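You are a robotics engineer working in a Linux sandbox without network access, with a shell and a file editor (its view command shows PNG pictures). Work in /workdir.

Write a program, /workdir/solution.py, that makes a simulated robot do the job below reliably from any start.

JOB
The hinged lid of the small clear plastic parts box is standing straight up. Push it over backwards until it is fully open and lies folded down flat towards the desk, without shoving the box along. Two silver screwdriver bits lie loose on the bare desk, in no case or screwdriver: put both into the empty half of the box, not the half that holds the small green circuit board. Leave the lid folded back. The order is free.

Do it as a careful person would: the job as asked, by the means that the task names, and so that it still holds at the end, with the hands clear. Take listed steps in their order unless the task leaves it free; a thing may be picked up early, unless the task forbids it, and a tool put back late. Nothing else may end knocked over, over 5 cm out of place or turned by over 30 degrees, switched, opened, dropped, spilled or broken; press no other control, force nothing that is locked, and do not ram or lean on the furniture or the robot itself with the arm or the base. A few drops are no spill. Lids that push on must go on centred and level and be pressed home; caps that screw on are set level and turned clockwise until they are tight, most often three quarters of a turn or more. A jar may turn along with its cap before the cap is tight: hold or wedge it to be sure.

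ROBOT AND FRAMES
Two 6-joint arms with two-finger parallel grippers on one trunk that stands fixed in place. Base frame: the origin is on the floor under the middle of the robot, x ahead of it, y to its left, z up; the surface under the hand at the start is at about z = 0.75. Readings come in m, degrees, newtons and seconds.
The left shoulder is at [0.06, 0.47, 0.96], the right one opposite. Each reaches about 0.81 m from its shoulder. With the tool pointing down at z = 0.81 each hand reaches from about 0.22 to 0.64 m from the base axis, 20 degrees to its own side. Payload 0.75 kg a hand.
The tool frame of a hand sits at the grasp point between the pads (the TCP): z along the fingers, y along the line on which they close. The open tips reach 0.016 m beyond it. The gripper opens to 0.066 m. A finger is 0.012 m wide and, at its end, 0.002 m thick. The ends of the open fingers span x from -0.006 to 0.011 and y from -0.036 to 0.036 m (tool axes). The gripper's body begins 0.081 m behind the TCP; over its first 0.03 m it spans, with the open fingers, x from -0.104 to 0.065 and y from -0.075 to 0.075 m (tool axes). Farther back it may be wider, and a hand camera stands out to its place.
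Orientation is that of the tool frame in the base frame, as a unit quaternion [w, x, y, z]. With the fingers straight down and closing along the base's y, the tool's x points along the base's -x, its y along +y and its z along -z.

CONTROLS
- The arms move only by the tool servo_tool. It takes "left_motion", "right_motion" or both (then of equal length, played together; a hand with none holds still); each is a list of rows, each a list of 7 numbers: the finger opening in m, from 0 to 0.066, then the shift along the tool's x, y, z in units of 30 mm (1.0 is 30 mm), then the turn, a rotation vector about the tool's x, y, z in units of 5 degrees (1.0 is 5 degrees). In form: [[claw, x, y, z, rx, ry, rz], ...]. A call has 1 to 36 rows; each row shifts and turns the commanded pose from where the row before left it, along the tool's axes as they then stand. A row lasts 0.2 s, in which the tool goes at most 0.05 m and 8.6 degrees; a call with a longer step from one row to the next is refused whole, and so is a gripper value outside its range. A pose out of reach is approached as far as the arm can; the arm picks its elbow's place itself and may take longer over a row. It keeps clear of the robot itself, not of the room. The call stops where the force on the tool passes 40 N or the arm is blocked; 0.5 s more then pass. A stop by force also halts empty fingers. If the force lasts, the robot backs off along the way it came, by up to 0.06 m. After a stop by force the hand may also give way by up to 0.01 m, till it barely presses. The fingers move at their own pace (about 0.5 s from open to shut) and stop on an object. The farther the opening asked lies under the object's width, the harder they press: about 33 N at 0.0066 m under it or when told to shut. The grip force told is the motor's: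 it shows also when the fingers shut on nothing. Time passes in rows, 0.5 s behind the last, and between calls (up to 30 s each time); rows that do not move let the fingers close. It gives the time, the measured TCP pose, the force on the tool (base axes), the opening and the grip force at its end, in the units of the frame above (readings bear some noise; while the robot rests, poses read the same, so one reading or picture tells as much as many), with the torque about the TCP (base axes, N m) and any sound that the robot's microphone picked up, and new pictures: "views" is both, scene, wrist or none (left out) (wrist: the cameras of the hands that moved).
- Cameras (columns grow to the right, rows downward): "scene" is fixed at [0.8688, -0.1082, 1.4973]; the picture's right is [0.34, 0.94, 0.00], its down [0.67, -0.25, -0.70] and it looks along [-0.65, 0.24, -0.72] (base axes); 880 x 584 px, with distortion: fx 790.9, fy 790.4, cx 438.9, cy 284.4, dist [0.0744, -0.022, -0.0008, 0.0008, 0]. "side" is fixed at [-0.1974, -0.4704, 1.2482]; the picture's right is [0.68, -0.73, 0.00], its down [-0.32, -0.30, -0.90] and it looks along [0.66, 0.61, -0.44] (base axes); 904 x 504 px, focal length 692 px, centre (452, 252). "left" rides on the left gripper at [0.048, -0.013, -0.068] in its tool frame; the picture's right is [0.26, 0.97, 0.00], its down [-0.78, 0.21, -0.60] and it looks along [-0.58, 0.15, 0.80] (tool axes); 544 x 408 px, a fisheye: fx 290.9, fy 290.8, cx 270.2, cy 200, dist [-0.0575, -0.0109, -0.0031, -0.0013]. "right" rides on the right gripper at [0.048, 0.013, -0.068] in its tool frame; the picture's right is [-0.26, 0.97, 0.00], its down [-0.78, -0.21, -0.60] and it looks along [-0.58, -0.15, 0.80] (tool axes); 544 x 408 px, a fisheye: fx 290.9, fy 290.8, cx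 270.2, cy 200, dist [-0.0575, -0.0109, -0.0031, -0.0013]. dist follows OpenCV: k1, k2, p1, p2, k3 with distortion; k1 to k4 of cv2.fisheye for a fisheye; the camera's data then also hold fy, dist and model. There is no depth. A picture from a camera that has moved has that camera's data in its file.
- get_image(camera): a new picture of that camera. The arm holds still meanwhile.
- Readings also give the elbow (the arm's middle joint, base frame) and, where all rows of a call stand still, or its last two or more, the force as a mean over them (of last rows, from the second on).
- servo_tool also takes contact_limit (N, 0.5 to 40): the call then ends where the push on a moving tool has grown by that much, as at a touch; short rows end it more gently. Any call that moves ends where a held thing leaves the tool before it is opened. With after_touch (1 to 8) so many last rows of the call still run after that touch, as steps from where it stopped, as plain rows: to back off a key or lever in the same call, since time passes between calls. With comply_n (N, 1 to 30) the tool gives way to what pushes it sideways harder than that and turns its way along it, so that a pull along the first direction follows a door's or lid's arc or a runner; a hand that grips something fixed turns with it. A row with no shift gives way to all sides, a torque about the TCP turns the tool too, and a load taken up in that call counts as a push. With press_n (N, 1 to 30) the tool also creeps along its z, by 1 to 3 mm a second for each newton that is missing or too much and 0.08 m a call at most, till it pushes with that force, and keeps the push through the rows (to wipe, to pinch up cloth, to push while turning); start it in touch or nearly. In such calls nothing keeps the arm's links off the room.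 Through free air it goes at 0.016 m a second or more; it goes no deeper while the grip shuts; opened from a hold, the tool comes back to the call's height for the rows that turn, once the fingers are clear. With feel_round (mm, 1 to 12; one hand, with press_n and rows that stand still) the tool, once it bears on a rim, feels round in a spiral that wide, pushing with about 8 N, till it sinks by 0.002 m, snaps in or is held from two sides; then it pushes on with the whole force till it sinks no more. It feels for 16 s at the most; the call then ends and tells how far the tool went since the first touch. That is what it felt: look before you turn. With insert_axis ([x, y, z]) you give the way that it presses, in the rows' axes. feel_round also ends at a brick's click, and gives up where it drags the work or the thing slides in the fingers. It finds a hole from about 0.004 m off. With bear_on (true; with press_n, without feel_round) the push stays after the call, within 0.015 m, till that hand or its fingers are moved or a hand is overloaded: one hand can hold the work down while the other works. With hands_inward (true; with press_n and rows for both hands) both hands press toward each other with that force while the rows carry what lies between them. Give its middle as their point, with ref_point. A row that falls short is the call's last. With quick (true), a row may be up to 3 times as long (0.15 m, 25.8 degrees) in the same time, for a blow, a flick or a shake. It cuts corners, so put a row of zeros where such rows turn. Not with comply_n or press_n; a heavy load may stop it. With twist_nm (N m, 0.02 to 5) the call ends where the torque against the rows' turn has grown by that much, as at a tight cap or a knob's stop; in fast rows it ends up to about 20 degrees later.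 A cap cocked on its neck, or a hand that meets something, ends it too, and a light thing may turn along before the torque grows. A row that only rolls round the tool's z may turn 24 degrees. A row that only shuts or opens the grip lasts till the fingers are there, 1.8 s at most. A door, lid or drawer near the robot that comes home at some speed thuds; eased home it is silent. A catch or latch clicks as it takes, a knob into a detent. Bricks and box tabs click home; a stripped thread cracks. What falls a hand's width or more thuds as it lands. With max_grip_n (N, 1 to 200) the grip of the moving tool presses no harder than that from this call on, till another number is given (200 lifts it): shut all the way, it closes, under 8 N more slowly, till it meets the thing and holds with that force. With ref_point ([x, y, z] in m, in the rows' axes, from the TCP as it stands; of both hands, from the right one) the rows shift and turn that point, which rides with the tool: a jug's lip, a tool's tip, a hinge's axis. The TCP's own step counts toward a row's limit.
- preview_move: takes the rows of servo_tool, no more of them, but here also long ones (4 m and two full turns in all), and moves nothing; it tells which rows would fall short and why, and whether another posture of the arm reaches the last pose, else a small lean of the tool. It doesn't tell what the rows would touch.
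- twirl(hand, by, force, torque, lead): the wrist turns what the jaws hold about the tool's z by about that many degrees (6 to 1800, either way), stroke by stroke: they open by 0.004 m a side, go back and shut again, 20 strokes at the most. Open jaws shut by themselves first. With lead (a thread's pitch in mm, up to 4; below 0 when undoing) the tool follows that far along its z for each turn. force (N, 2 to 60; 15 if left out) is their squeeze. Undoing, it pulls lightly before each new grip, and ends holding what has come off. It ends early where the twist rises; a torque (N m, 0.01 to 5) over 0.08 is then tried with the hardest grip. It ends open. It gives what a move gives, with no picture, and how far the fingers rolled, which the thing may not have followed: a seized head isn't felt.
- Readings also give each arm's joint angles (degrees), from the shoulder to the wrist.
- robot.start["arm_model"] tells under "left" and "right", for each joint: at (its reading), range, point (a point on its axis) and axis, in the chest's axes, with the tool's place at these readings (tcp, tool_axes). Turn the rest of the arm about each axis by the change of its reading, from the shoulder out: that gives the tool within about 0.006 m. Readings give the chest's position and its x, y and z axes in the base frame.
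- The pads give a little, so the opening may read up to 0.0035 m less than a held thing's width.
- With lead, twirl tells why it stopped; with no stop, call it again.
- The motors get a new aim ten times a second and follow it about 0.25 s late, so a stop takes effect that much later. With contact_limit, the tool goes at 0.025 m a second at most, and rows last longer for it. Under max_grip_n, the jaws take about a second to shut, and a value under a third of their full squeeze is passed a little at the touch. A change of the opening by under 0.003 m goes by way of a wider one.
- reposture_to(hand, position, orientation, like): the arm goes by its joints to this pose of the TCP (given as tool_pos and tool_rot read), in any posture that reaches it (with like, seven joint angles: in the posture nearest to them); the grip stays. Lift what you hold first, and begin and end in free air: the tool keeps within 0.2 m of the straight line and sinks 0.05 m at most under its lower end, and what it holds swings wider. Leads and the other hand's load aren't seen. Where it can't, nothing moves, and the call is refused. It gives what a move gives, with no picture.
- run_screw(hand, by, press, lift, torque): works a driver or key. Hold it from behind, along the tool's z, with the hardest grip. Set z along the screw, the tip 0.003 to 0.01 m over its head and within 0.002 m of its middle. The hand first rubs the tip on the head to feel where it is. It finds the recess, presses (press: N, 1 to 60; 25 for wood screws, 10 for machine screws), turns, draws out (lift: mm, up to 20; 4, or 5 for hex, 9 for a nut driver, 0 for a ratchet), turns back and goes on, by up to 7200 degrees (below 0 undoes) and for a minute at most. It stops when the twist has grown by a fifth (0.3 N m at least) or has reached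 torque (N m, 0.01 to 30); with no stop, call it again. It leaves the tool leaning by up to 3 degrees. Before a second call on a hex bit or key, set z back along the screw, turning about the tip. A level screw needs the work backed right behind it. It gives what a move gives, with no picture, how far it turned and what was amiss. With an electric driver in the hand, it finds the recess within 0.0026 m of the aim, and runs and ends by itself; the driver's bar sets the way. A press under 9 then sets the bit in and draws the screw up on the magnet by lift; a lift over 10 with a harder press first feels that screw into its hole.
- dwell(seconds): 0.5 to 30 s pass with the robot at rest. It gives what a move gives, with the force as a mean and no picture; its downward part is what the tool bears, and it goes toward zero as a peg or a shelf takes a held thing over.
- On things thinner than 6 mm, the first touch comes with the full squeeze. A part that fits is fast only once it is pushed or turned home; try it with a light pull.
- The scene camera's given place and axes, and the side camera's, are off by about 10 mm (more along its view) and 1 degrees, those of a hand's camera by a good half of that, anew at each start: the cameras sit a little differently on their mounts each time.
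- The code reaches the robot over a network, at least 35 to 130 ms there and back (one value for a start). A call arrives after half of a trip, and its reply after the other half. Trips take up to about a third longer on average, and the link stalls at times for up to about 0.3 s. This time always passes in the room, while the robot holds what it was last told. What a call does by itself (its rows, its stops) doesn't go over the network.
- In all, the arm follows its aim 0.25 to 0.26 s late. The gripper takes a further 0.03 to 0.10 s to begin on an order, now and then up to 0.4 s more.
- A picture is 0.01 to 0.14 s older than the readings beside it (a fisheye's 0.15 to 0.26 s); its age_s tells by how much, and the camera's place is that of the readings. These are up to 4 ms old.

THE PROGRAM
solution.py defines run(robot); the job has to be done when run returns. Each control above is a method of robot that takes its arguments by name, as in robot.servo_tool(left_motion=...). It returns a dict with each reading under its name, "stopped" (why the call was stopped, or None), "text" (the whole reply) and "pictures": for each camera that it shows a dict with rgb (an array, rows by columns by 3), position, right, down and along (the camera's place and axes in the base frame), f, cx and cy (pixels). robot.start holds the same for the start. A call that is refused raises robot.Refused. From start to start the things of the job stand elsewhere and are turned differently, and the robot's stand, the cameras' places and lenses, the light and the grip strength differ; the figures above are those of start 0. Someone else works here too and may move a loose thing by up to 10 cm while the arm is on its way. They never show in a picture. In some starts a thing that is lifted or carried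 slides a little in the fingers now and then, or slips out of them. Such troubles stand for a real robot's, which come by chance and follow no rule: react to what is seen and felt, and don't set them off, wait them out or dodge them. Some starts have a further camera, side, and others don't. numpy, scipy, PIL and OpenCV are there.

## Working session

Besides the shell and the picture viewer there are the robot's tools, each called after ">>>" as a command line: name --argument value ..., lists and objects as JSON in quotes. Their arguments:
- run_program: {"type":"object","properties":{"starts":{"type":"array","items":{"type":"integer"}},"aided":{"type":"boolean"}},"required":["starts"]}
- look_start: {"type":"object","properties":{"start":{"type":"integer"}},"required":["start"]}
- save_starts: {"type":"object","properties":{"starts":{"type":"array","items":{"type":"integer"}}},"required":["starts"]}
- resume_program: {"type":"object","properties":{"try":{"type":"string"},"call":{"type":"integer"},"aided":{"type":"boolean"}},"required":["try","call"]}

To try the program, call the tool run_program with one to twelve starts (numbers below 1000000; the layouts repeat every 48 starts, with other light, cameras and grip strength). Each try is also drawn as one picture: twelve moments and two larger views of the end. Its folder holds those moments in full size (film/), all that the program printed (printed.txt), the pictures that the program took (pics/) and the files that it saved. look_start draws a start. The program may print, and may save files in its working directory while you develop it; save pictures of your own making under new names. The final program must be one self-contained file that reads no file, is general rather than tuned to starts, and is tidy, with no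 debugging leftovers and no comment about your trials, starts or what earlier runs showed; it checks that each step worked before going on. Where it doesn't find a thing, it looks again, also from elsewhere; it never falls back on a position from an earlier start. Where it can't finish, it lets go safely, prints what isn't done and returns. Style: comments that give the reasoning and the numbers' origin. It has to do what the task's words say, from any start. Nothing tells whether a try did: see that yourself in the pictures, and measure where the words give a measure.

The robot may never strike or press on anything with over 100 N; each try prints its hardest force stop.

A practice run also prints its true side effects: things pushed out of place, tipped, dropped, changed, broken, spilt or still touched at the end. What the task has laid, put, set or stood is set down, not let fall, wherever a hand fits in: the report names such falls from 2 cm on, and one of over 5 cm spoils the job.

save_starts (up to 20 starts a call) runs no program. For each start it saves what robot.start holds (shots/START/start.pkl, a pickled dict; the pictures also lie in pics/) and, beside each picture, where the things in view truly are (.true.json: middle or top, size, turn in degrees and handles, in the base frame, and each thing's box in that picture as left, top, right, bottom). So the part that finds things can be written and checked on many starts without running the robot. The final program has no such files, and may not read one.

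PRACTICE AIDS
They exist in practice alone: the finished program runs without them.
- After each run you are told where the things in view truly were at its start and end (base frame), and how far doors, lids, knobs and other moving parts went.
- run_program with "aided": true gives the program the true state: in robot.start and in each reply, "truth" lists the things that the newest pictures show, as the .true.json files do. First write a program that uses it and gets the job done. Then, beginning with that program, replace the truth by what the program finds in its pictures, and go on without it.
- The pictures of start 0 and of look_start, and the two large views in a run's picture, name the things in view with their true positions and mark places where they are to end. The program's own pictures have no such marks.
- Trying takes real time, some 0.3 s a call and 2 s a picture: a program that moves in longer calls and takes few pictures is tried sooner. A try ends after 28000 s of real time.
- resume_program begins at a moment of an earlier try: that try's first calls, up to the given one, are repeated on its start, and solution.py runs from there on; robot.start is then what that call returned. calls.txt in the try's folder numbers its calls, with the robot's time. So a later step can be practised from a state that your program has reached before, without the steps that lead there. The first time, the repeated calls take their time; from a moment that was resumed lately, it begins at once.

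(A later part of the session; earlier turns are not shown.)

View /workdir/tmp/m0.png

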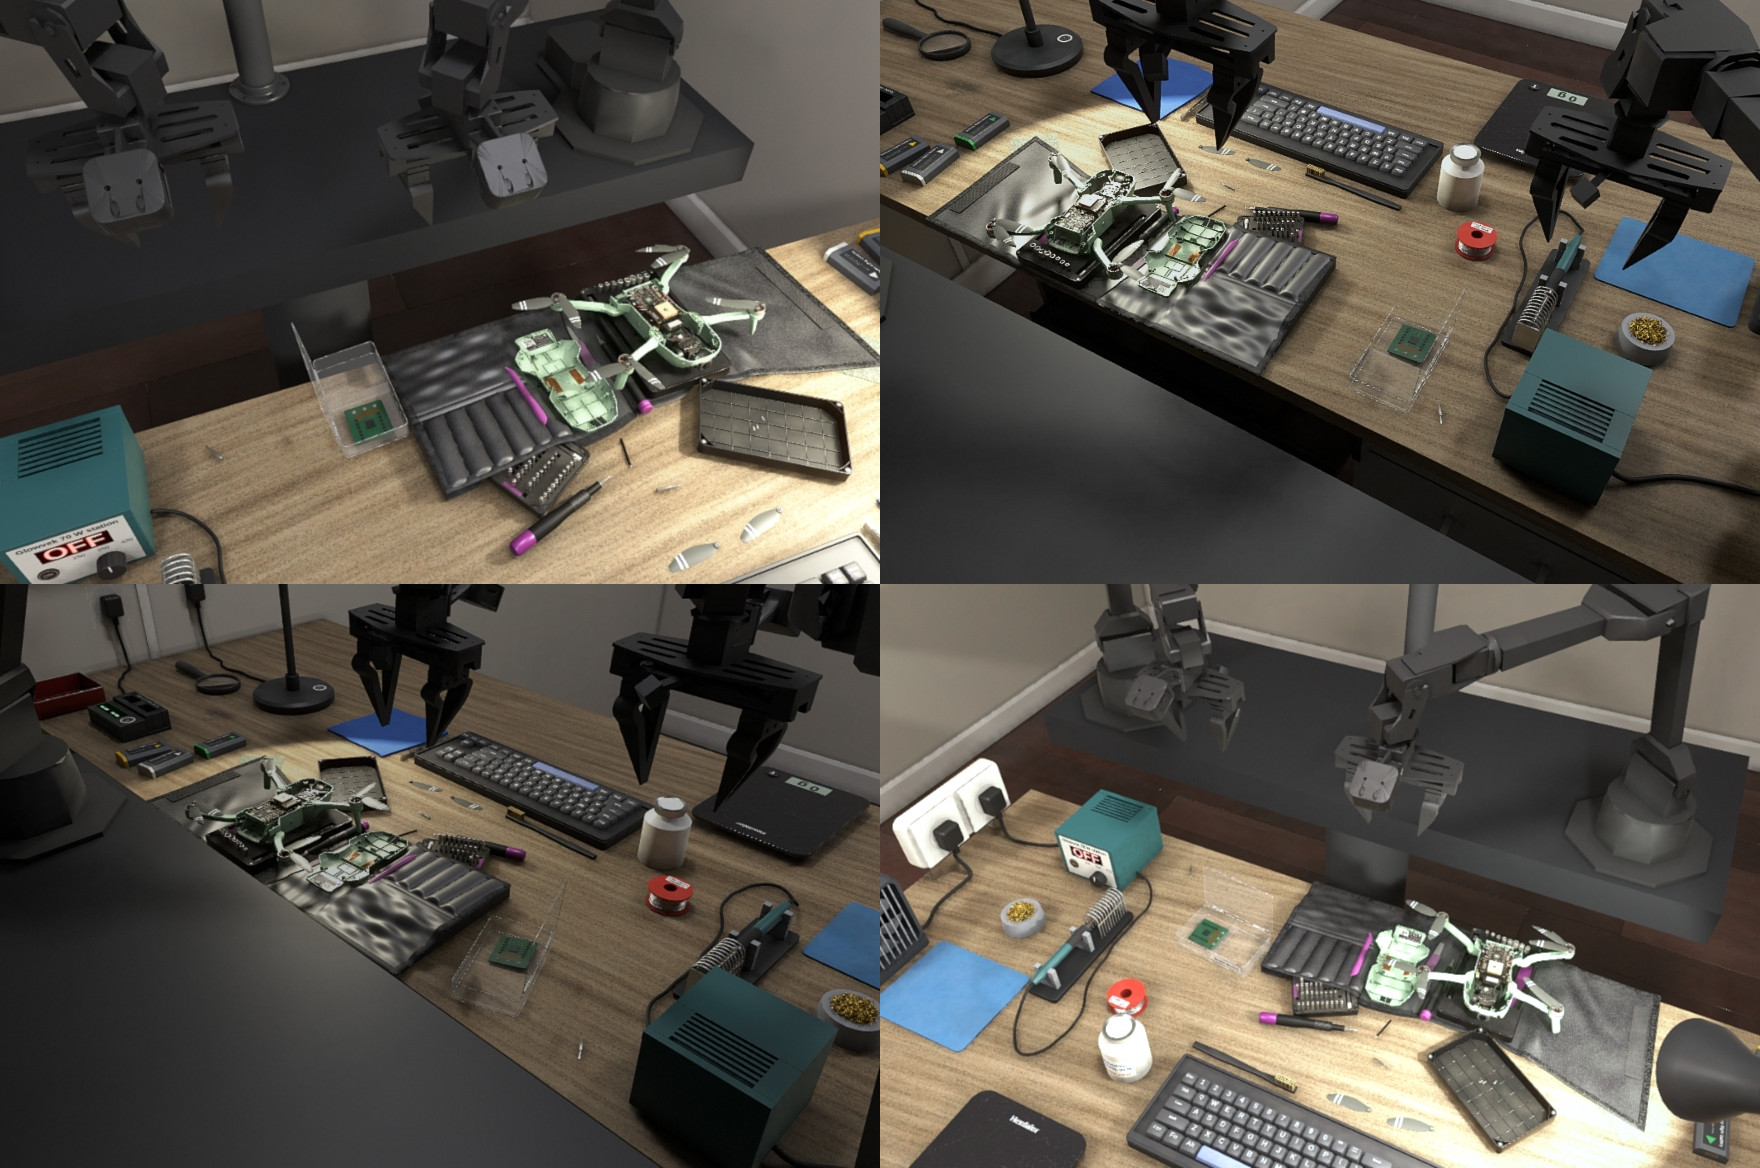

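View /workdir/tmp/m4.png

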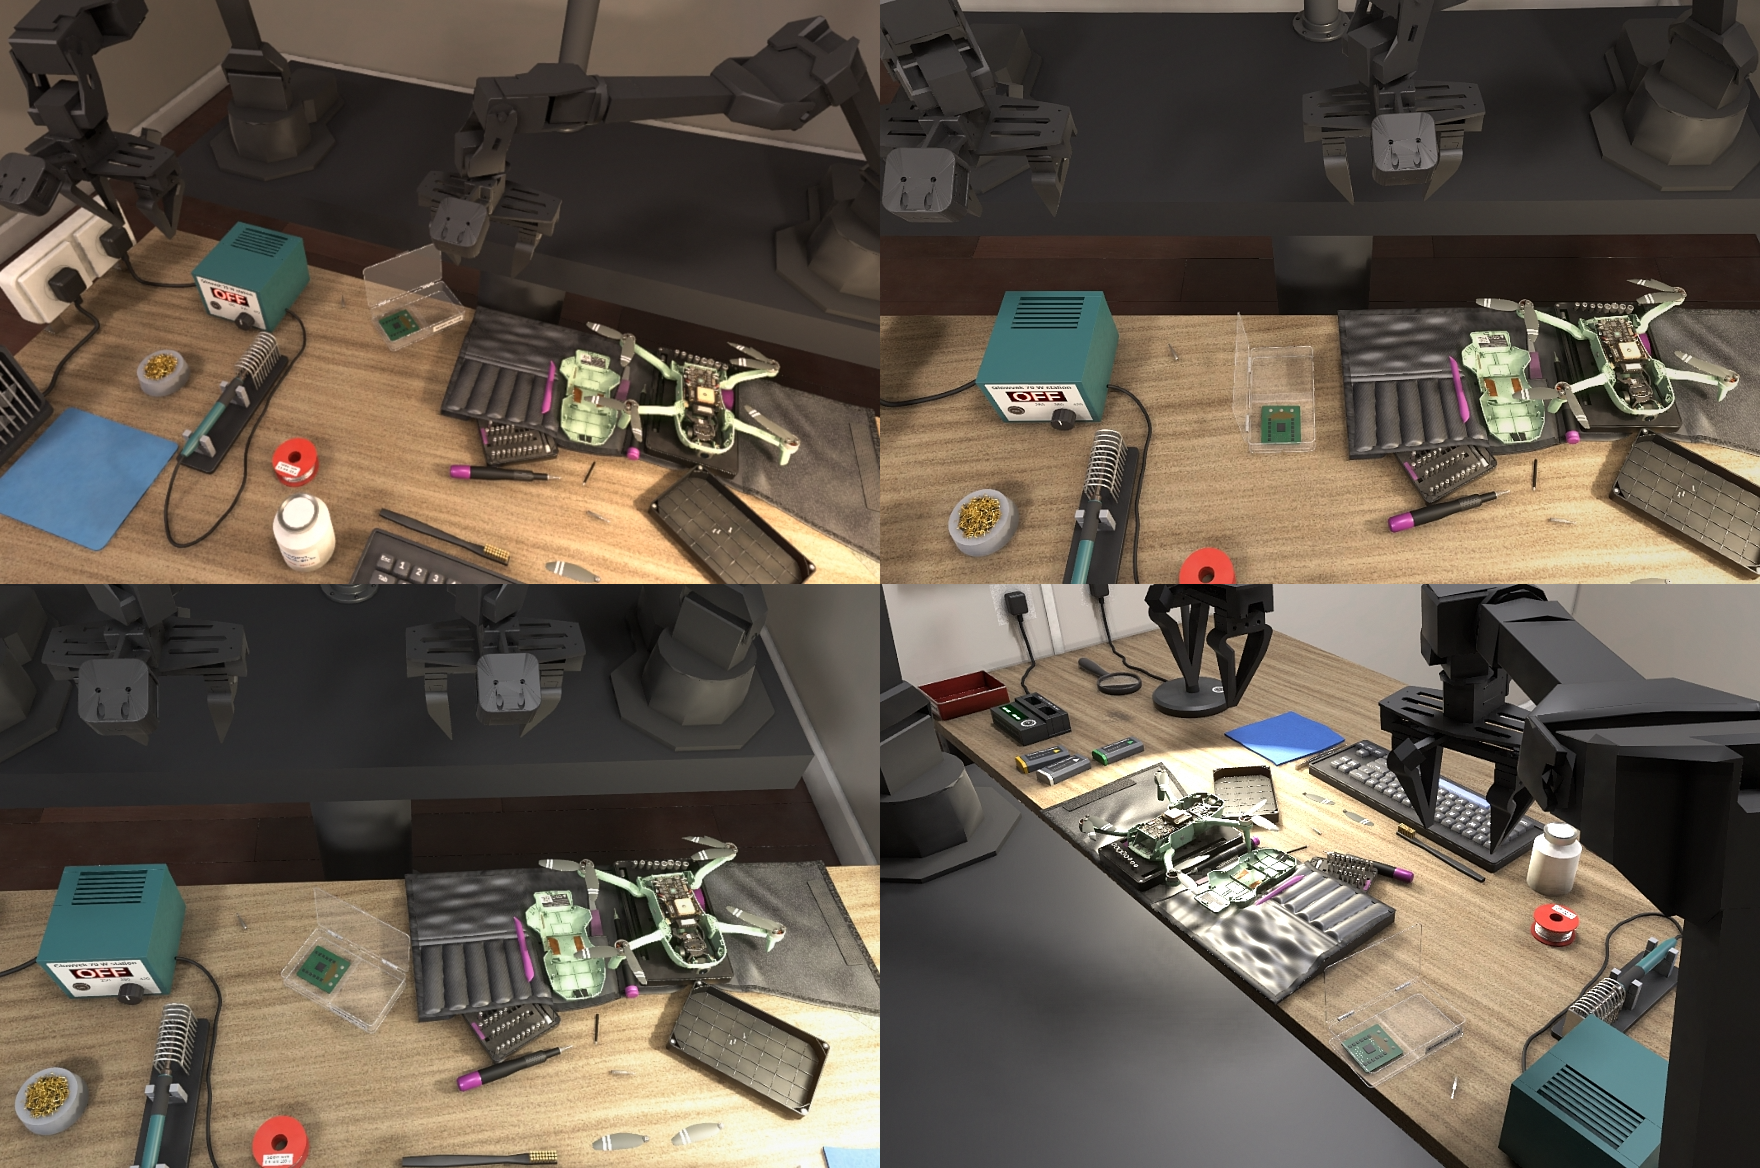

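>>> save_starts --starts '[20,21,22,23,24,25,26,27,28,29,30,31,32,33,34,35,36,37,38,39]'

```text
shots/20: start.pkl, pics/000_scene.true.json, pics/000_right.true.json, pics/000_left.true.json, pics/000_side.true.json
shots/21: start.pkl, pics/000_scene.true.json, pics/000_right.true.json, pics/000_left.true.json, pics/000_side.true.json
shots/22: start.pkl, pics/000_scene.true.json, pics/000_right.true.json, pics/000_left.true.json, pics/000_side.true.json
shots/23: start.pkl, pics/000_scene.true.json, pics/000_right.true.json, pics/000_left.true.json, pics/000_side.true.json
shots/24: start.pkl, pics/000_scene.true.json, pics/000_right.true.json, pics/000_left.true.json, pics/000_side.true.json
shots/25: start.pkl, pics/000_scene.true.json, pics/000_right.true.json, pics/000_left.true.json, pics/000_side.true.json
shots/26: start.pkl, pics/000_scene.true.json, pics/000_right.true.json, pics/000_left.true.json, pics/000_side.true.json
shots/27: start.pkl, pics/000_scene.true.json, pics/000_right.true.json, pics/000_left.true.json, pics/000_side.true.json
shots/28: start.pkl, pics/000_scene.true.json, pics/000_right.true.json, pics/000_left.true.json, pics/000_side.true.json
shots/29: start.pkl, pics/000_scene.true.json, pics/000_right.true.json, pics/000_left.true.json, pics/000_side.true.json
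shots/30: start.pkl, pics/000_scene.true.json, pics/000_right.true.json, pics/000_left.true.json, pics/000_side.true.json
shots/31: start.pkl, pics/000_scene.true.json, pics/000_right.true.json, pics/000_left.true.json, pics/000_side.true.json
shots/32: start.pkl, pics/000_scene.true.json, pics/000_right.true.json, pics/000_left.true.json, pics/000_side.true.json
shots/33: start.pkl, pics/000_scene.true.json, pics/000_right.true.json, pics/000_left.true.json, pics/000_side.true.json
shots/34: start.pkl, pics/000_scene.true.json, pics/000_right.true.json, pics/000_left.true.json, pics/000_side.true.json
shots/35: start.pkl, pics/000_scene.true.json, pics/000_right.true.json, pics/000_left.true.json, pics/000_side.true.json
shots/36: start.pkl, pics/000_scene.true.json, pics/000_right.true.json, pics/000_left.true.json, pics/000_side.true.json
shots/37: start.pkl, pics/000_scene.true.json, pics/000_right.true.json, pics/000_left.true.json, pics/000_side.true.json
shots/38: start.pkl, pics/000_scene.true.json, pics/000_right.true.json, pics/000_left.true.json, pics/000_side.true.json
shots/39: start.pkl, pics/000_scene.true.json, pics/000_right.true.json, pics/000_left.true.json, pics/000_side.true.json
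```

>>> save_starts --starts '[40,41,42,43,44,45,46,47,48,49,50,51,52,53,54,55,56,57,58,59]'

```text
shots/40: start.pkl, pics/000_scene.true.json, pics/000_right.true.json, pics/000_left.true.json, pics/000_side.true.json
shots/41: start.pkl, pics/000_scene.true.json, pics/000_right.true.json, pics/000_left.true.json, pics/000_side.true.json
shots/42: start.pkl, pics/000_scene.true.json, pics/000_right.true.json, pics/000_left.true.json, pics/000_side.true.json
shots/43: start.pkl, pics/000_scene.true.json, pics/000_right.true.json, pics/000_left.true.json, pics/000_side.true.json
shots/44: start.pkl, pics/000_scene.true.json, pics/000_right.true.json, pics/000_left.true.json, pics/000_side.true.json
shots/45: start.pkl, pics/000_scene.true.json, pics/000_right.true.json, pics/000_left.true.json, pics/000_side.true.json
shots/46: start.pkl, pics/000_scene.true.json, pics/000_right.true.json, pics/000_left.true.json, pics/000_side.true.json
shots/47: start.pkl, pics/000_scene.true.json, pics/000_right.true.json, pics/000_left.true.json, pics/000_side.true.json
shots/48: start.pkl, pics/000_scene.true.json, pics/000_right.true.json, pics/000_left.true.json, pics/000_side.true.json
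shots/49: start.pkl, pics/000_scene.true.json, pics/000_right.true.json, pics/000_left.true.json, pics/000_side.true.json
shots/50: start.pkl, pics/000_scene.true.json, pics/000_right.true.json, pics/000_left.true.json, pics/000_side.true.json
shots/51: start.pkl, pics/000_scene.true.json, pics/000_right.true.json, pics/000_left.true.json, pics/000_side.true.json
shots/52: start.pkl, pics/000_scene.true.json, pics/000_right.true.json, pics/000_left.true.json, pics/000_side.true.json
shots/53: start.pkl, pics/000_scene.true.json, pics/000_right.true.json, pics/000_left.true.json, pics/000_side.true.json
shots/54: start.pkl, pics/000_scene.true.json, pics/000_right.true.json, pics/000_left.true.json, pics/000_side.true.json
shots/55: start.pkl, pics/000_scene.true.json, pics/000_right.true.json, pics/000_left.true.json, pics/000_side.true.json
shots/56: start.pkl, pics/000_scene.true.json, pics/000_right.true.json, pics/000_left.true.json, pics/000_side.true.json
shots/57: start.pkl, pics/000_scene.true.json, pics/000_right.true.json, pics/000_left.true.json, pics/000_side.true.json
shots/58: start.pkl, pics/000_scene.true.json, pics/000_right.true.json, pics/000_left.true.json, pics/000_side.true.json
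shots/59: start.pkl, pics/000_scene.true.json, pics/000_right.true.json, pics/000_left.true.json, pics/000_side.true.json
```

```bash
cd /workdir; cat > summ.py <<'E'
import json,glob,pickle,os,sys
import numpy as np
def truth(s):
    T={}
    for f in glob.glob(f'shots/{s}/pics/*.true.json'):
        for t in json.load(open(f))['things']:
            T.setdefault(t['name'],t)
    return T
if __name__=='__main__':
  for s in sorted(int(x) for x in os.listdir('shots')):
    d=pickle.load(open(f'shots/{s}/start.pkl','rb'))
    T=truth(s)
    l=T['clear parts box lid'];b=T['clear parts box'];f=T['1.8 mm flat bit'];c=T['1.8 mm cross bit']
    off=np.array(f['centre'][:2])-[.349,-.177]
    print(s,len(d['pictures']),'off',off.round(3),'piv',l['pivot'][:2],l['now'],'goal',b['top'],b['yaw'],'f',f['yaw'],'c',(np.array(c['centre'][:2])-off).round(3),c['yaw'],'L',np.round(d['left_tool_pos'],2),'R',np.round(d['right_tool_pos'],2),np.round(d['right_tool_rot'],1)[1:3])
E
python3 summ.py
```

```text
0 4 off [0. 0.] piv [0.344, -0.051] 95.8 goal [0.313, -0.012, 0.754] -179.0 f -60.0 c [0.556 0.254] 174.0 L [0.34 0.1  1.  ] R [ 0.32 -0.15  1.04] [-0.  1.]
1 4 off [0. 0.] piv [0.393, -0.145] 94.8 goal [0.362, -0.108, 0.752] -178.0 f -60.0 c [0.556 0.254] 174.0 L [0.28 0.07 1.09] R [ 0.42 -0.26  1.  ] [0. 1.]
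2 4 off [-0.05  0.  ] piv [0.346, -0.084] 94.8 goal [0.304, -0.06, 0.752] -158.0 f -60.0 c [0.556 0.254] 174.0 L [0.34 0.1  0.99] R [ 0.37 -0.19  1.02] [0. 1.]
3 4 off [0. 0.] piv [0.429, -0.037] 94.8 goal [0.469, -0.011, 0.752] 85.0 f -60.0 c [0.556 0.254] 174.0 L [0.38 0.18 1.01] R [ 0.32 -0.14  1.  ] [-0.  1.]
4 4 off [-0.05 -0.05] piv [0.268, -0.132] 95.1 goal [0.27, -0.084, 0.752] 139.0 f -60.0 c [0.556 0.254] 174.0 L [0.35 0.01 0.96] R [ 0.47 -0.37  1.  ] [-0.  1.]
5 4 off [0. 0.] piv [0.419, -0.079] 94.8 goal [0.388, -0.042, 0.752] -178.0 f -60.0 c [0.556 0.254] 174.0 L [0.35 0.08 1.03] R [ 0.38 -0.27  1.04] [0. 1.]
6 4 off [0.   0.05] piv [0.406, 0.022] 94.8 goal [0.454, 0.027, 0.752] 57.0 f -60.0 c [0.556 0.254] 174.0 L [0.31 0.16 1.04] R [ 0.33 -0.13  1.05] [0. 1.]
7 4 off [-0.05  0.  ] piv [0.309, -0.057] 94.0 goal [0.334, -0.099, 0.752] -7.0 f -60.0 c [0.556 0.254] 174.0 L [0.26 0.13 1.09] R [ 0.33 -0.12  1.02] [0. 1.]
8 4 off [ 0.05 -0.05] piv [0.416, -0.127] 94.8 goal [0.413, -0.079, 0.752] 145.0 f -60.0 c [0.556 0.254] 174.0 L [0.35 0.07 1.03] R [ 0.35 -0.3   1.06] [0. 1.]
9 4 off [-0.05  0.05] piv [0.332, -0.075] 94.8 goal [0.312, -0.031, 0.752] 166.0 f -60.0 c [0.556 0.254] 174.0 L [0.33 0.14 1.  ] R [ 0.39 -0.24  1.04] [-0.  1.]
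10 4 off [ 0.   -0.05] piv [0.37, -0.144] 95.0 goal [0.329, -0.119, 0.752] -159.0 f -60.0 c [0.556 0.254] 174.0 L [0.29 0.06 1.09] R [ 0.35 -0.31  1.07] [-0.  1.]
11 4 off [0.05 0.  ] piv [0.404, -0.083] 94.8 goal [0.431, -0.043, 0.752] 108.0 f -60.0 c [0.556 0.254] 174.0 L [0.34 0.08 0.99] R [ 0.32 -0.14  1.03] [-0.  1.]
12 4 off [0.   0.05] piv [0.423, 0.014] 94.8 goal [0.401, -0.029, 0.752] -65.0 f -60.0 c [0.556 0.254] 174.0 L [0.31 0.18 1.07] R [ 0.27 -0.1   1.08] [-0.  1.]
13 4 off [0. 0.] piv [0.368, -0.001] 95.1 goal [0.382, -0.047, 0.752] -21.0 f -60.0 c [0.556 0.254] 174.0 L [0.35 0.22 1.02] R [ 0.34 -0.09  0.98] [-0.  1.]
14 4 off [0.05 0.  ] piv [0.388, -0.042] 95.0 goal [0.43, -0.066, 0.752] 22.0 f -60.0 c [0.556 0.254] 174.0 L [0.34 0.11 1.02] R [ 0.32 -0.16  1.07] [-0.  1.]
15 4 off [0.   0.05] piv [0.385, 0.039] 94.8 goal [0.416, 0.002, 0.752] 2.0 f -60.0 c [0.556 0.254] 174.0 L [0.33 0.25 1.08] R [ 0.34 -0.08  1.03] [-0.  1.]
16 4 off [0. 0.] piv [0.425, -0.062] 94.8 goal [0.394, -0.025, 0.752] -178.0 f -60.0 c [0.556 0.254] 174.0 L [0.34 0.09 1.04] R [ 0.32 -0.14  1.03] [-0.  1.]
17 4 off [0.05 0.05] piv [0.345, -0.008] 95.1 goal [0.374, 0.031, 0.752] 104.0 f -60.0 c [0.556 0.254] 174.0 L [0.37 0.2  1.04] R [ 0.27 -0.11  1.07] [-0.  1.]
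18 4 off [-0.05  0.  ] piv [0.351, -0.02] 94.8 goal [0.348, -0.069, 0.752] -42.0 f -60.0 c [0.556 0.254] 174.0 L [0.33 0.13 1.01] R [ 0.32 -0.16  1.06] [0. 1.]
19 4 off [-0.05  0.  ] piv [0.335, -0.016] 94.8 goal [0.358, -0.059, 0.752] -10.0 f -60.0 c [0.556 0.254] 174.0 L [0.42 0.25 0.99] R [ 0.38 -0.18  1.01] [-0.  1.]
20 4 off [0. 0.] piv [0.429, -0.089] 94.8 goal [0.381, -0.088, 0.752] -130.0 f -60.0 c [0.556 0.254] 174.0 L [0.35 0.08 0.98] R [ 0.32 -0.16  1.02] [-0.  1.]
21 4 off [0.   0.05] piv [0.409, -0.019] 94.8 goal [0.364, -0.001, 0.752] -150.0 f -60.0 c [0.556 0.254] 174.0 L [0.37 0.19 1.01] R [ 0.38 -0.18  1.01] [0. 1.]
22 4 off [0.   0.05] piv [0.423, -0.033] 94.8 goal [0.379, -0.054, 0.752] -103.0 f -60.0 c [0.556 0.254] 174.0 L [0.37 0.19 1.  ] R [ 0.32 -0.16  1.08] [0. 1.]
23 4 off [0. 0.] piv [0.301, -0.063] 95.4 goal [0.332, -0.026, 0.752] 103.0 f -60.0 c [0.556 0.254] 174.0 L [0.34 0.09 1.  ] R [ 0.39 -0.16  0.96] [-0.  1.]
24 4 off [ 0.   -0.05] piv [0.431, -0.126] 94.8 goal [0.396, -0.093, 0.752] -172.0 f -60.0 c [0.556 0.254] 174.0 L [0.34 0.09 1.04] R [ 0.4  -0.28  1.01] [-0.  1.]
25 4 off [-0.05  0.05] piv [0.453, -0.028] 94.8 goal [0.415, -0.058, 0.752] -89.0 f -60.0 c [0.556 0.254] 174.0 L [0.33 0.12 1.  ] R [ 0.33 -0.13  1.05] [0. 1.]
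26 4 off [0. 0.] piv [0.435, -0.048] 94.8 goal [0.453, -0.093, 0.752] -16.0 f -60.0 c [0.556 0.254] 174.0 L [0.32 0.16 1.05] R [ 0.32 -0.16  1.05] [-0.  1.]
27 4 off [0.   0.05] piv [0.391, 0.046] 94.8 goal [0.399, -0.002, 0.752] -28.0 f -60.0 c [0.556 0.254] 174.0 L [0.36 0.22 1.01] R [ 0.33 -0.12  1.05] [0. 1.]
28 4 off [-0.05 -0.05] piv [0.286, -0.061] 95.0 goal [0.32, -0.095, 0.752] 7.0 f -60.0 c [0.556 0.254] 174.0 L [0.34 0.1  1.03] R [ 0.35 -0.23  1.  ] [-0.  1.]
29 4 off [ 0.05 -0.05] piv [0.478, -0.074] 94.8 goal [0.507, -0.113, 0.752] 0.0 f -60.0 c [0.556 0.254] 174.0 L [0.33 0.12 1.05] R [ 0.33 -0.14  1.02] [0. 1.]
30 4 off [ 0.   -0.05] piv [0.524, -0.096] 94.8 goal [0.505, -0.14, 0.752] -61.0 f -60.0 c [0.556 0.254] 174.0 L [0.35 0.07 1.04] R [ 0.35 -0.23  1.03] [-0.  1.]
31 4 off [0.   0.05] piv [0.345, -0.035] 95.1 goal [0.327, 0.01, 0.752] 164.0 f -60.0 c [0.556 0.254] 174.0 L [0.33 0.14 0.99] R [ 0.28 -0.09  1.09] [-0.  1.]
32 4 off [ 0.   -0.05] piv [0.403, -0.099] 94.8 goal [0.451, -0.094, 0.752] 58.0 f -60.0 c [0.556 0.254] 174.0 L [0.34 0.11 1.04] R [ 0.36 -0.21  1.05] [-0.  1.]
33 4 off [0.   0.05] piv [0.495, 0.015] 94.8 goal [0.521, -0.025, 0.752] -5.0 f -60.0 c [0.556 0.254] 174.0 L [0.38 0.17 0.99] R [ 0.34 -0.09  1.01] [-0.  1.]
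34 4 off [0.05 0.  ] piv [0.438, -0.001] 94.8 goal [0.475, -0.032, 0.752] 13.0 f -60.0 c [0.556 0.254] 174.0 L [0.38 0.17 0.98] R [ 0.39 -0.14  0.96] [0. 1.]
35 4 off [0.05 0.  ] piv [0.482, -0.049] 94.8 goal [0.44, -0.072, 0.752] -100.0 f -60.0 c [0.556 0.254] 174.0 L [0.34 0.1  1.01] R [ 0.37 -0.2   1.01] [0. 1.]
36 4 off [ 0.05 -0.05] piv [0.43, -0.141] 94.8 goal [0.424, -0.093, 0.752] 149.0 f -60.0 c [0.556 0.254] 174.0 L [0.29 0.06 1.06] R [ 0.38 -0.27  1.06] [-0.  1.]
37 4 off [-0.05 -0.05] piv [0.374, -0.191] 94.8 goal [0.347, -0.151, 0.752] 176.0 f -60.0 c [0.556 0.254] 174.0 L [0.35 0.05 1.02] R [ 0.35 -0.36  1.01] [-0.  1.]
38 4 off [ 0.   -0.05] piv [0.406, -0.116] 94.8 goal [0.431, -0.157, 0.752] -7.0 f -60.0 c [0.556 0.254] 174.0 L [0.35 0.06 0.99] R [ 0.42 -0.3   1.05] [-0.  1.]
39 4 off [0. 0.] piv [0.437, -0.059] 94.8 goal [0.467, -0.021, 0.752] 105.0 f -60.0 c [0.556 0.254] 174.0 L [0.34 0.1  1.  ] R [ 0.27 -0.11  1.07] [0. 1.]
40 4 off [-0.05  0.05] piv [0.32, -0.073] 94.8 goal [0.309, -0.026, 0.752] 155.0 f -60.0 c [0.556 0.254] 174.0 L [0.35 0.08 1.01] R [ 0.32 -0.16  1.02] [0. 1.]
41 4 off [-0.05  0.05] piv [0.365, 0.076] 94.9 goal [0.393, 0.037, 0.752] -2.0 f -60.0 c [0.556 0.254] 174.0 L [0.33 0.26 1.06] R [ 0.35 -0.04  1.01] [-0.  1.]
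42 4 off [0.   0.05] piv [0.423, 0.058] 95.0 goal [0.438, 0.012, 0.752] -20.0 f -60.0 c [0.556 0.254] 174.0 L [0.35 0.28 1.  ] R [ 0.28 -0.06  1.06] [0. 1.]
43 4 off [0. 0.] piv [0.333, -0.096] 95.0 goal [0.315, -0.051, 0.752] 164.0 f -60.0 c [0.556 0.254] 174.0 L [0.35 0.07 0.96] R [ 0.37 -0.2   1.04] [-0.  1.]
44 4 off [0. 0.] piv [0.428, -0.075] 94.8 goal [0.388, -0.048, 0.752] -162.0 f -60.0 c [0.556 0.254] 174.0 L [0.27 0.11 1.08] R [ 0.37 -0.2   1.04] [-0.  1.]
45 4 off [ 0.05 -0.05] piv [0.383, -0.139] 95.0 goal [0.369, -0.093, 0.752] 159.0 f -60.0 c [0.556 0.254] 174.0 L [0.29 0.05 1.05] R [ 0.35 -0.23  0.99] [-0.  1.]
46 4 off [0.05 0.  ] piv [0.399, -0.023] 95.3 goal [0.437, -0.053, 0.752] 13.0 f -60.0 c [0.556 0.254] 174.0 L [0.33 0.13 1.05] R [ 0.27 -0.12  1.08] [0. 1.]
47 4 off [0.   0.05] piv [0.488, -0.048] 94.8 goal [0.44, -0.05, 0.752] -126.0 f -60.0 c [0.556 0.254] 174.0 L [0.38 0.18 1.  ] R [ 0.32 -0.16  1.03] [-0.  1.]
48 4 off [0. 0.] piv [0.344, -0.051] 95.8 goal [0.313, -0.012, 0.754] -179.0 f -60.0 c [0.556 0.254] 174.0 L [0.34 0.11 1.04] R [ 0.35 -0.23  1.08] [0. 1.]
49 4 off [0. 0.] piv [0.393, -0.145] 94.8 goal [0.362, -0.108, 0.752] -178.0 f -60.0 c [0.556 0.254] 174.0 L [0.29 0.05 1.06] R [ 0.47 -0.32  0.98] [-0.  1.]
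50 4 off [-0.05  0.  ] piv [0.346, -0.084] 94.8 goal [0.304, -0.06, 0.752] -158.0 f -60.0 c [0.556 0.254] 174.0 L [0.28 0.07 1.07] R [ 0.44 -0.3   0.99] [-0.  1.]
51 4 off [0. 0.] piv [0.429, -0.037] 94.8 goal [0.469, -0.011, 0.752] 85.0 f -60.0 c [0.556 0.254] 174.0 L [0.34 0.11 1.  ] R [ 0.33 -0.14  1.05] [-0.  1.]
52 4 off [-0.05 -0.05] piv [0.268, -0.132] 95.1 goal [0.27, -0.084, 0.752] 139.0 f -60.0 c [0.556 0.254] 174.0 L [0.35 0.   0.96] R [ 0.39 -0.35  1.01] [-0.  1.]
53 4 off [0. 0.] piv [0.419, -0.079] 94.8 goal [0.388, -0.042, 0.752] -178.0 f -60.0 c [0.556 0.254] 174.0 L [0.33 0.13 1.04] R [ 0.44 -0.28  1.01] [-0.  1.]
54 4 off [0.   0.05] piv [0.406, 0.022] 94.8 goal [0.454, 0.027, 0.752] 57.0 f -60.0 c [0.556 0.254] 174.0 L [0.35 0.24 1.08] R [ 0.34 -0.09  1.03] [-0.  1.]
55 4 off [-0.05  0.  ] piv [0.309, -0.057] 94.0 goal [0.334, -0.099, 0.752] -7.0 f -60.0 c [0.556 0.254] 174.0 L [0.34 0.11 1.01] R [ 0.37 -0.19  1.  ] [0. 1.]
56 4 off [ 0.05 -0.05] piv [0.415, -0.128] 94.8 goal [0.413, -0.079, 0.752] 145.0 f -60.0 c [0.556 0.254] 174.0 L [0.29 0.02 1.05] R [ 0.3  -0.19  1.08] [0. 1.]
57 4 off [-0.05  0.05] piv [0.332, -0.075] 94.8 goal [0.312, -0.031, 0.752] 166.0 f -60.0 c [0.556 0.254] 174.0 L [0.28 0.09 1.05] R [ 0.4  -0.24  1.04] [-0.  1.]
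58 4 off [ 0.   -0.05] piv [0.37, -0.144] 95.0 goal [0.329, -0.119, 0.752] -159.0 f -60.0 c [0.556 0.254] 174.0 L [0.35 0.06 1.01] R [ 0.34 -0.24  1.09] [0. 1.]
59 4 off [0.05 0.  ] piv [0.404, -0.083] 94.8 goal [0.431, -0.043, 0.752] 108.0 f -60.0 c [0.556 0.254] 174.0 L [0.34 0.1  1.04] R [ 0.41 -0.25  1.03] [0. 1.]
```

```bash
cd /workdir; cat > cam.py <<'E'
import numpy as np, cv2, pickle
def load(s): return pickle.load(open(f'shots/{s}/start.pkl','rb'))
def project(p,P):
    P=np.asarray(P,float); R=np.array([p['right'],p['down'],p['along']],float)
    q=(P-np.asarray(p['position']))@R.T
    x=q[...,0]/q[...,2]; y=q[...,1]/q[...,2]
    m=p.get('model'); d=p.get('dist')
    if m=='fisheye':
        r=np.hypot(q[...,0],q[...,1])+1e-12; th=np.arctan2(r,q[...,2]); t2=th*th
        td=th*(1+t2*(d[0]+t2*(d[1]+t2*(d[2]+t2*d[3]))))
        x=q[...,0]/r*td;y=q[...,1]/r*td
    elif m=='radial':
        r2=x*x+y*y; k=1+r2*(d[0]+r2*(d[1]+r2*d[4]))
        x,y=x*k+2*d[2]*x*y+d[3]*(r2+2*x*x), y*k+d[2]*(r2+2*y*y)+2*d[3]*x*y
    return np.stack([x*p['f']+p['cx'],y*p.get('fy',p['f'])+p['cy']],-1)
E
python3 -c "
from cam import *
from summ import truth
out=[]
for s in [1,2,3,4,5,6,7,8,9,10,11,12]:
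    d=load(s);T=truth(s);p=d['pictures']['scene']
    u,v=project(p,T['clear parts box lid']['pivot']).astype(int)
    im=cv2.copyMakeBorder(p['rgb'][:,:,::-1],100,100,100,100,0)
    out.append(cv2.resize(im[v+20:v+180,u+20:u+180],None,fx=2.7,fy=2.7,interpolation=cv2.INTER_CUBIC))
cv2.imwrite('tmp/a.png',np.vstack([np.hstack(out[i:i+4]) for i in (0,4,8)]))
"
```

```text
(no output)
```

View /workdir/tmp/a.png

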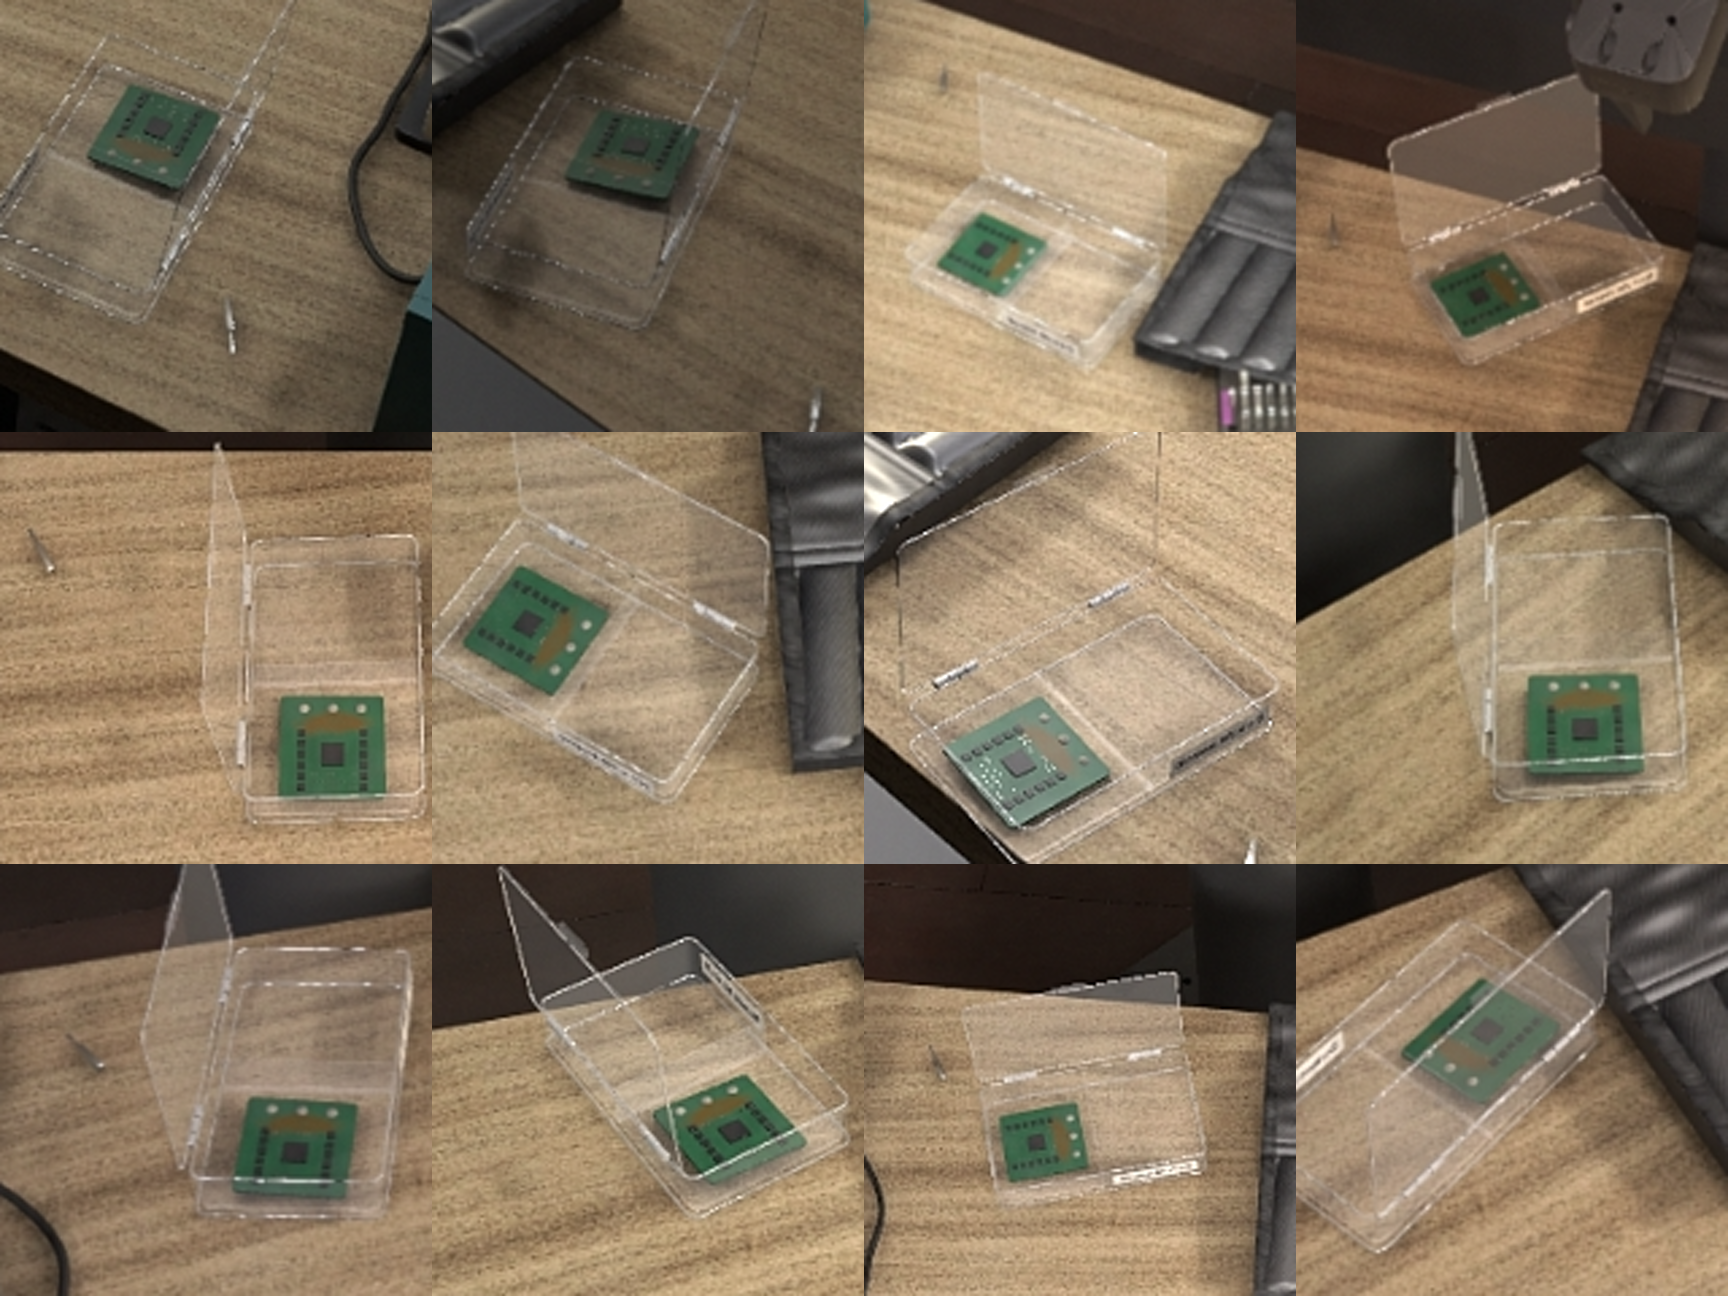

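```bash
cd /workdir; cat > solution.py <<'E'
import numpy as np, pickle, os, sys
from scipy.spatial.transform import Rotation as Rot
def pose(r,h):
    q=r[h+'_tool_rot']; return np.array(r[h+'_tool_pos'],float), Rot.from_quat([q[1],q[2],q[3],q[0]]).as_matrix()
DOWN=np.diag([-1.,1,-1])
def ori(yaw): return Rot.from_euler('z',yaw,degrees=True).as_matrix()@DOWN
def rows(p0,R0,p1,R1,op,step=0.025,ast=7):
    rv=Rot.from_matrix(R0.T@R1).as_rotvec()
    n=int(max(1,np.ceil(np.linalg.norm(p1-p0)/step),np.ceil(np.degrees(np.linalg.norm(rv))/ast)))
    out=[];R=R0
    for i in range(n):
        out.append([op,*(R.T@(p1-p0)/n/0.03),*(np.degrees(rv)/n/5)])
        R=R@Rot.from_rotvec(rv/n).as_matrix()
    return [[float(x) for x in r] for r in out]
def run(robot):
    print(os.getcwd(), os.listdir('.'), os.path.exists('/workdir/cam.py'))
    r=robot.start
    T={t['name']:t for t in r['truth']} if isinstance(r['truth'],list) else r['truth']
    print(type(r['truth']), list(T)[:30])
    log=[]
    def go(h,p,R,op,views=None,**k):
        nonlocal r
        p0,R0=pose(r,h)
        kw={h+'_motion':rows(p0,R0,np.array(p),R,op)}
        if views: kw['views']=views
        r=robot.servo_tool(**kw,**k)
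        p1,R1=pose(r,h)
        print(h,'t',r['time_s'],'err',((p1-p)*1000).round(1),np.degrees(Rot.from_matrix(R1@R.T).as_rotvec()).round(1),'F',r[h+'_force'],r[h+'_gripper_width'],r['stopped'])
        log.append(r)
    def rel(h,rw,views=None,**k):
        nonlocal r
        p0,R0=pose(r,h)
        kw={h+'_motion':rw}
        if views: kw['views']=views
        r=robot.servo_tool(**kw,**k)
        p1,R1=pose(r,h)
        print(h,'t',r['time_s'],'rel',((p1-p0)*1000).round(1),'p',p1,np.degrees(Rot.from_matrix(R1@R0.T).as_rotvec()).round(1),'F',r[h+'_force'],r[h+'_gripper_width'],r['stopped'])
        log.append(r)
    for h,b,yaw in (('right',[0.349,-0.177],30),('left',[0.556,0.254],-6)):
        if h=='left': yaw=-96
        go(h,[*b,0.95],ori(yaw),0.066,'wrist')
        print(r['text'])
        for i in range(3): rel(h,[[0.066,0,0,0,0,0,0]])
        go(h,[*b,0.88],ori(yaw),0.066,'wrist')
        go(h,[*b,0.83],ori(yaw),0.0,'wrist')
        for d in ([1,0,0],[-1,0,0],[0,1,0],[0,-1,0],[0,0,-1],[0,0,1]):
            for i in range(4): rel(h,[[0.024,*(np.array(d)*2/30).tolist(),0,0,0]])
        go(h,[*b,0.80],ori(yaw),0.024,'wrist')
        for i in range(14): rel(h,[[0.024,0,0,0.1,0,0,0]])
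        r=robot.get_image(camera=h); log.append(r); print(r.keys())
        rel(h,[[0.0,0,0,0,0,0,0]]*3,'both')
        rel(h,[[0.0,0,0,-0.5,0,0,0]]*4,'both')
    pickle.dump(log,open('log.pkl','wb'))
E
```

```text
(no output)
```

>>> run_program --starts '[5]' --aided true

```text
start 5: the program crashed; ended at 38 s after 46 calls; force stops 0; side effects: station is still touched; picture: runs/004_start5/film.png
truly, at the start (base frame, m): clear parts box lid middle [0.419, -0.082, 0.811], turned to 94.8 degrees (shut 0.0, open 170.0); 1.8 mm flat bit middle [0.349, -0.177, 0.752], turned -60.0 degrees; clear parts box top [0.388, -0.042, 0.752], turned -178.0 degrees; 1.8 mm cross bit middle [0.556, 0.254, 0.752], turned 174.0 degrees; soldering station middle [0.385, -0.3, 0.796], turned 90.0 degrees; rear right second propeller blade middle [0.313, 0.214, 0.8], turned to -0.0 degrees (shut 0.0, open 360.0); tool roll pocket flap middle [0.377, 0.091, 0.758], turned to -0.0 degrees (shut 150.0, open 0.0); soldering station power button middle [0.445, -0.331, 0.783], slid to -0.0 (shut 0.0, open 0.002); temperature dial middle [0.453, -0.28, 0.775], turned to -0.0 degrees (shut -60.0, open 60.0); pry tool middle [0.411, 0.162, 0.771], turned -90.0 degrees; front right second propeller blade middle [0.446, 0.232, 0.821], turned to -0.0 degrees (shut 0.0, open 360.0); rear right first propeller blade middle [0.339, 0.248, 0.8], turned to 0.0 degrees (shut 0.0, open 360.0); rear right motor middle [0.312, 0.247, 0.794], turned to 0.0 degrees (shut 0.0, open 360.0); small bit case middle [0.458, 0.12, 0.757], turned -61.0 degrees; battery door middle [0.341, 0.207, 0.76], turned to -0.0 degrees (shut 75.0, open 0.0); clear parts box middle [0.418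, -0.041, 0.761], turned -178.0 degrees
truly, at the end (base frame, m): clear parts box lid middle [0.419, -0.082, 0.811], turned to 94.8 degrees (shut 0.0, open 170.0); 1.8 mm flat bit middle [0.349, -0.177, 0.752], turned -60.0 degrees; clear parts box top [0.388, -0.042, 0.752], turned -178.0 degrees; 1.8 mm cross bit middle [0.556, 0.254, 0.752], turned 174.0 degrees; soldering station middle [0.385, -0.3, 0.796], turned 90.0 degrees; temperature dial middle [0.453, -0.28, 0.775], turned to -0.0 degrees (shut -60.0, open 60.0); clear parts box middle [0.418, -0.041, 0.761], turned -178.0 degrees; spare motor board middle [0.449, -0.041, 0.755], turned -88.0 degrees; soldering station power button middle [0.445, -0.331, 0.783], slid to -0.0 (shut 0.0, open 0.002); soldering iron stand middle [0.571, -0.222, 0.777], turned -90.0 degrees; soldering iron middle [0.578, -0.223, 0.787], turned -90.0 degrees; soldering iron lead middle [0.598, -0.189, 0.755]; brass wool pot middle [0.562, -0.34, 0.767], turned -90.0 degrees; soldering station cord middle [0.403, -0.44, 0.762]; rear right second propeller blade middle [0.313, 0.214, 0.8], turned to -0.0 degrees (shut 0.0, open 360.0); tool roll pocket flap middle [0.377, 0.091, 0.758], turned to -0.0 degrees (shut 150.0, open 0.0)
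truly, parts that move: clear parts box lid turns from 0 (shut) to 170 (open) degrees: 94.8 at the start, 94.8 to 94.8 on the way, 94.8 at the end; rear right second propeller blade turns from 0 (shut) to 360 (open) degrees: -0 at the start, -0 to -0 on the way, -0 at the end; tool roll pocket flap turns from 150 (shut) to 0 (open) degrees: -0 at the start, -0 to -0 on the way, -0 at the end; soldering station power button slides from 0 (shut) to 2 (open) mm: -0 at the start, -0 to -0 on the way, -0 at the end; temperature dial turns from -60 (shut) to 60 (open) degrees: -0 at the start, -0 to -0 on the way, -0 at the end; front right second propeller blade turns from 0 (shut) to 360 (open) degrees: -0 at the start, -0 to -0 on the way, -0 at the end; rear right first propeller blade turns from 0 (shut) to 360 (open) degrees: 0 at the start, 0 to 0 on the way, 0 at the end; rear right motor turns from 0 (shut) to 360 (open) degrees: 0 at the start, 0 to 0 on the way, 0 at the end
8 0.8 0. ] p [ 0.3461 -0.1775  0.8245] [ 0.2 -0.3  0. ] F [-1.0, -0.5, 2.8] 0.0242 None
right t 26.4 rel [ 0.6  0.7 -0.2] p [ 0.3467 -0.1768  0.8243] [ 0.3 -0.2 -0. ] F [1.5, 0.4, 3.2] 0.0242 None
right t 27.2 err [1.2 2.2 4. ] [ 0.1 -0.3  0.1] F [4.3, 3.6, 5.5] 0.0242 None
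right t 28.0 rel [ 0.3  0.3 -3.8] p [ 0.3505 -0.1745  0.8002] [ 0.  -0.1 -0.1] F [2.3, 3.3, 5.9] 0.0242 None
right t 28.8 rel [-0.1  0.  -2.6] p [ 0.3504 -0.1745  0.7976] [-0.   0.1  0. ] F [2.2, 2.9, 5.4] 0.0242 None
right t 29.6 rel [-0.4 -0.5 -3.4] p [ 0.35   -0.175   0.7942] [-0.   0.1  0. ] F [-0.2, 0.7, 6.4] 0.0242 None
right t 30.4 rel [ 0.6  0.7 -3.4] p [ 0.3506 -0.1743  0.7908] [ 0.  -0.1 -0. ] F [1.6, 2.6, 4.8] 0.0242 None
right t 31.2 rel [ 0.2 -0.3 -2.2] p [ 0.3508 -0.1746  0.7886] [ 0.  -0.1 -0. ] F [3.7, 4.2, 5.2] 0.0242 None
right t 31.9 rel [-0.4  0.1 -3.1] p [ 0.3504 -0.1745  0.7855] [-0.   0.1  0. ] F [2.7, 2.6, 5.7] 0.0242 None
right t 32.7 rel [ 0.4  0.  -3.3] p [ 0.3508 -0.1745  0.7822] [0. 0. 0.] F [2.5, 3.5, 5.7] 0.0242 None
right t 33.5 rel [-0.2 -0.1 -3.9] p [ 0.3506 -0.1746  0.7783] [0. 0. 0.] F [3.2, 3.4, 6.6] 0.0242 None
right t 34.3 rel [ 0.1 -0.1 -2.6] p [ 0.3507 -0.1747  0.7757] [0. 0. 0.] F [2.0, 2.8, 6.7] 0.0242 None
right t 35.1 rel [-0.3 -0.2 -2.9] p [ 0.3504 -0.1749  0.7728] [-0.   0.1  0. ] F [0.6, 0.6, 6.0] 0.0242 None
right t 35.9 rel [-0.2 -0.2 -3.5] p [ 0.3502 -0.1751  0.7693] [-0.1  0.1 -0. ] F [-0.3, 0.5, 5.3] 0.0242 None
right t 36.7 rel [ 0.8  0.2 -0.8] p [ 0.351  -0.1749  0.7685] [ 0.1 -0.2 -0.2] F [1.1, 0.5, 10.8] 0.0242 None
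right t 37.5 rel [ 1.3  0.5 -0.2] p [ 0.3523 -0.1744  0.7683] [ 0.2 -0.4 -0.6] F [1.4, 3.5, 18.5] 0.0242 None
right t 38.3 rel [ 0.7 -0.1  0.1] p [ 0.353  -0.1745  0.7684] [ 0.1 -0.2 -0.2] F [-2.4, 0.6, 23.0] 0.0242 None
dict_keys(['stopped', 'text', 'taken', 'truth', 'pictures'])
Traceback (most recent call last):
  File "solution.py", line 51, in run
    rel(h,[[0.0,0,0,0,0,0,0]]*3,'both')
    ~~~^^^^^^^^^^^^^^^^^^^^^^^^^^^^^^^^
  File "solution.py", line 32, in rel
    p0,R0=pose(r,h)
          ~~~~^^^^^
  File "solution.py", line 4, in pose
    q=r[h+'_tool_rot']; return np.array(r[h+'_tool_pos'],float), Rot.from_quat([q[1],q[2],q[3],q[0]]).as_matrix()
      ~^^^^^^^^^^^^^^^
KeyError: 'right_tool_rot'
```

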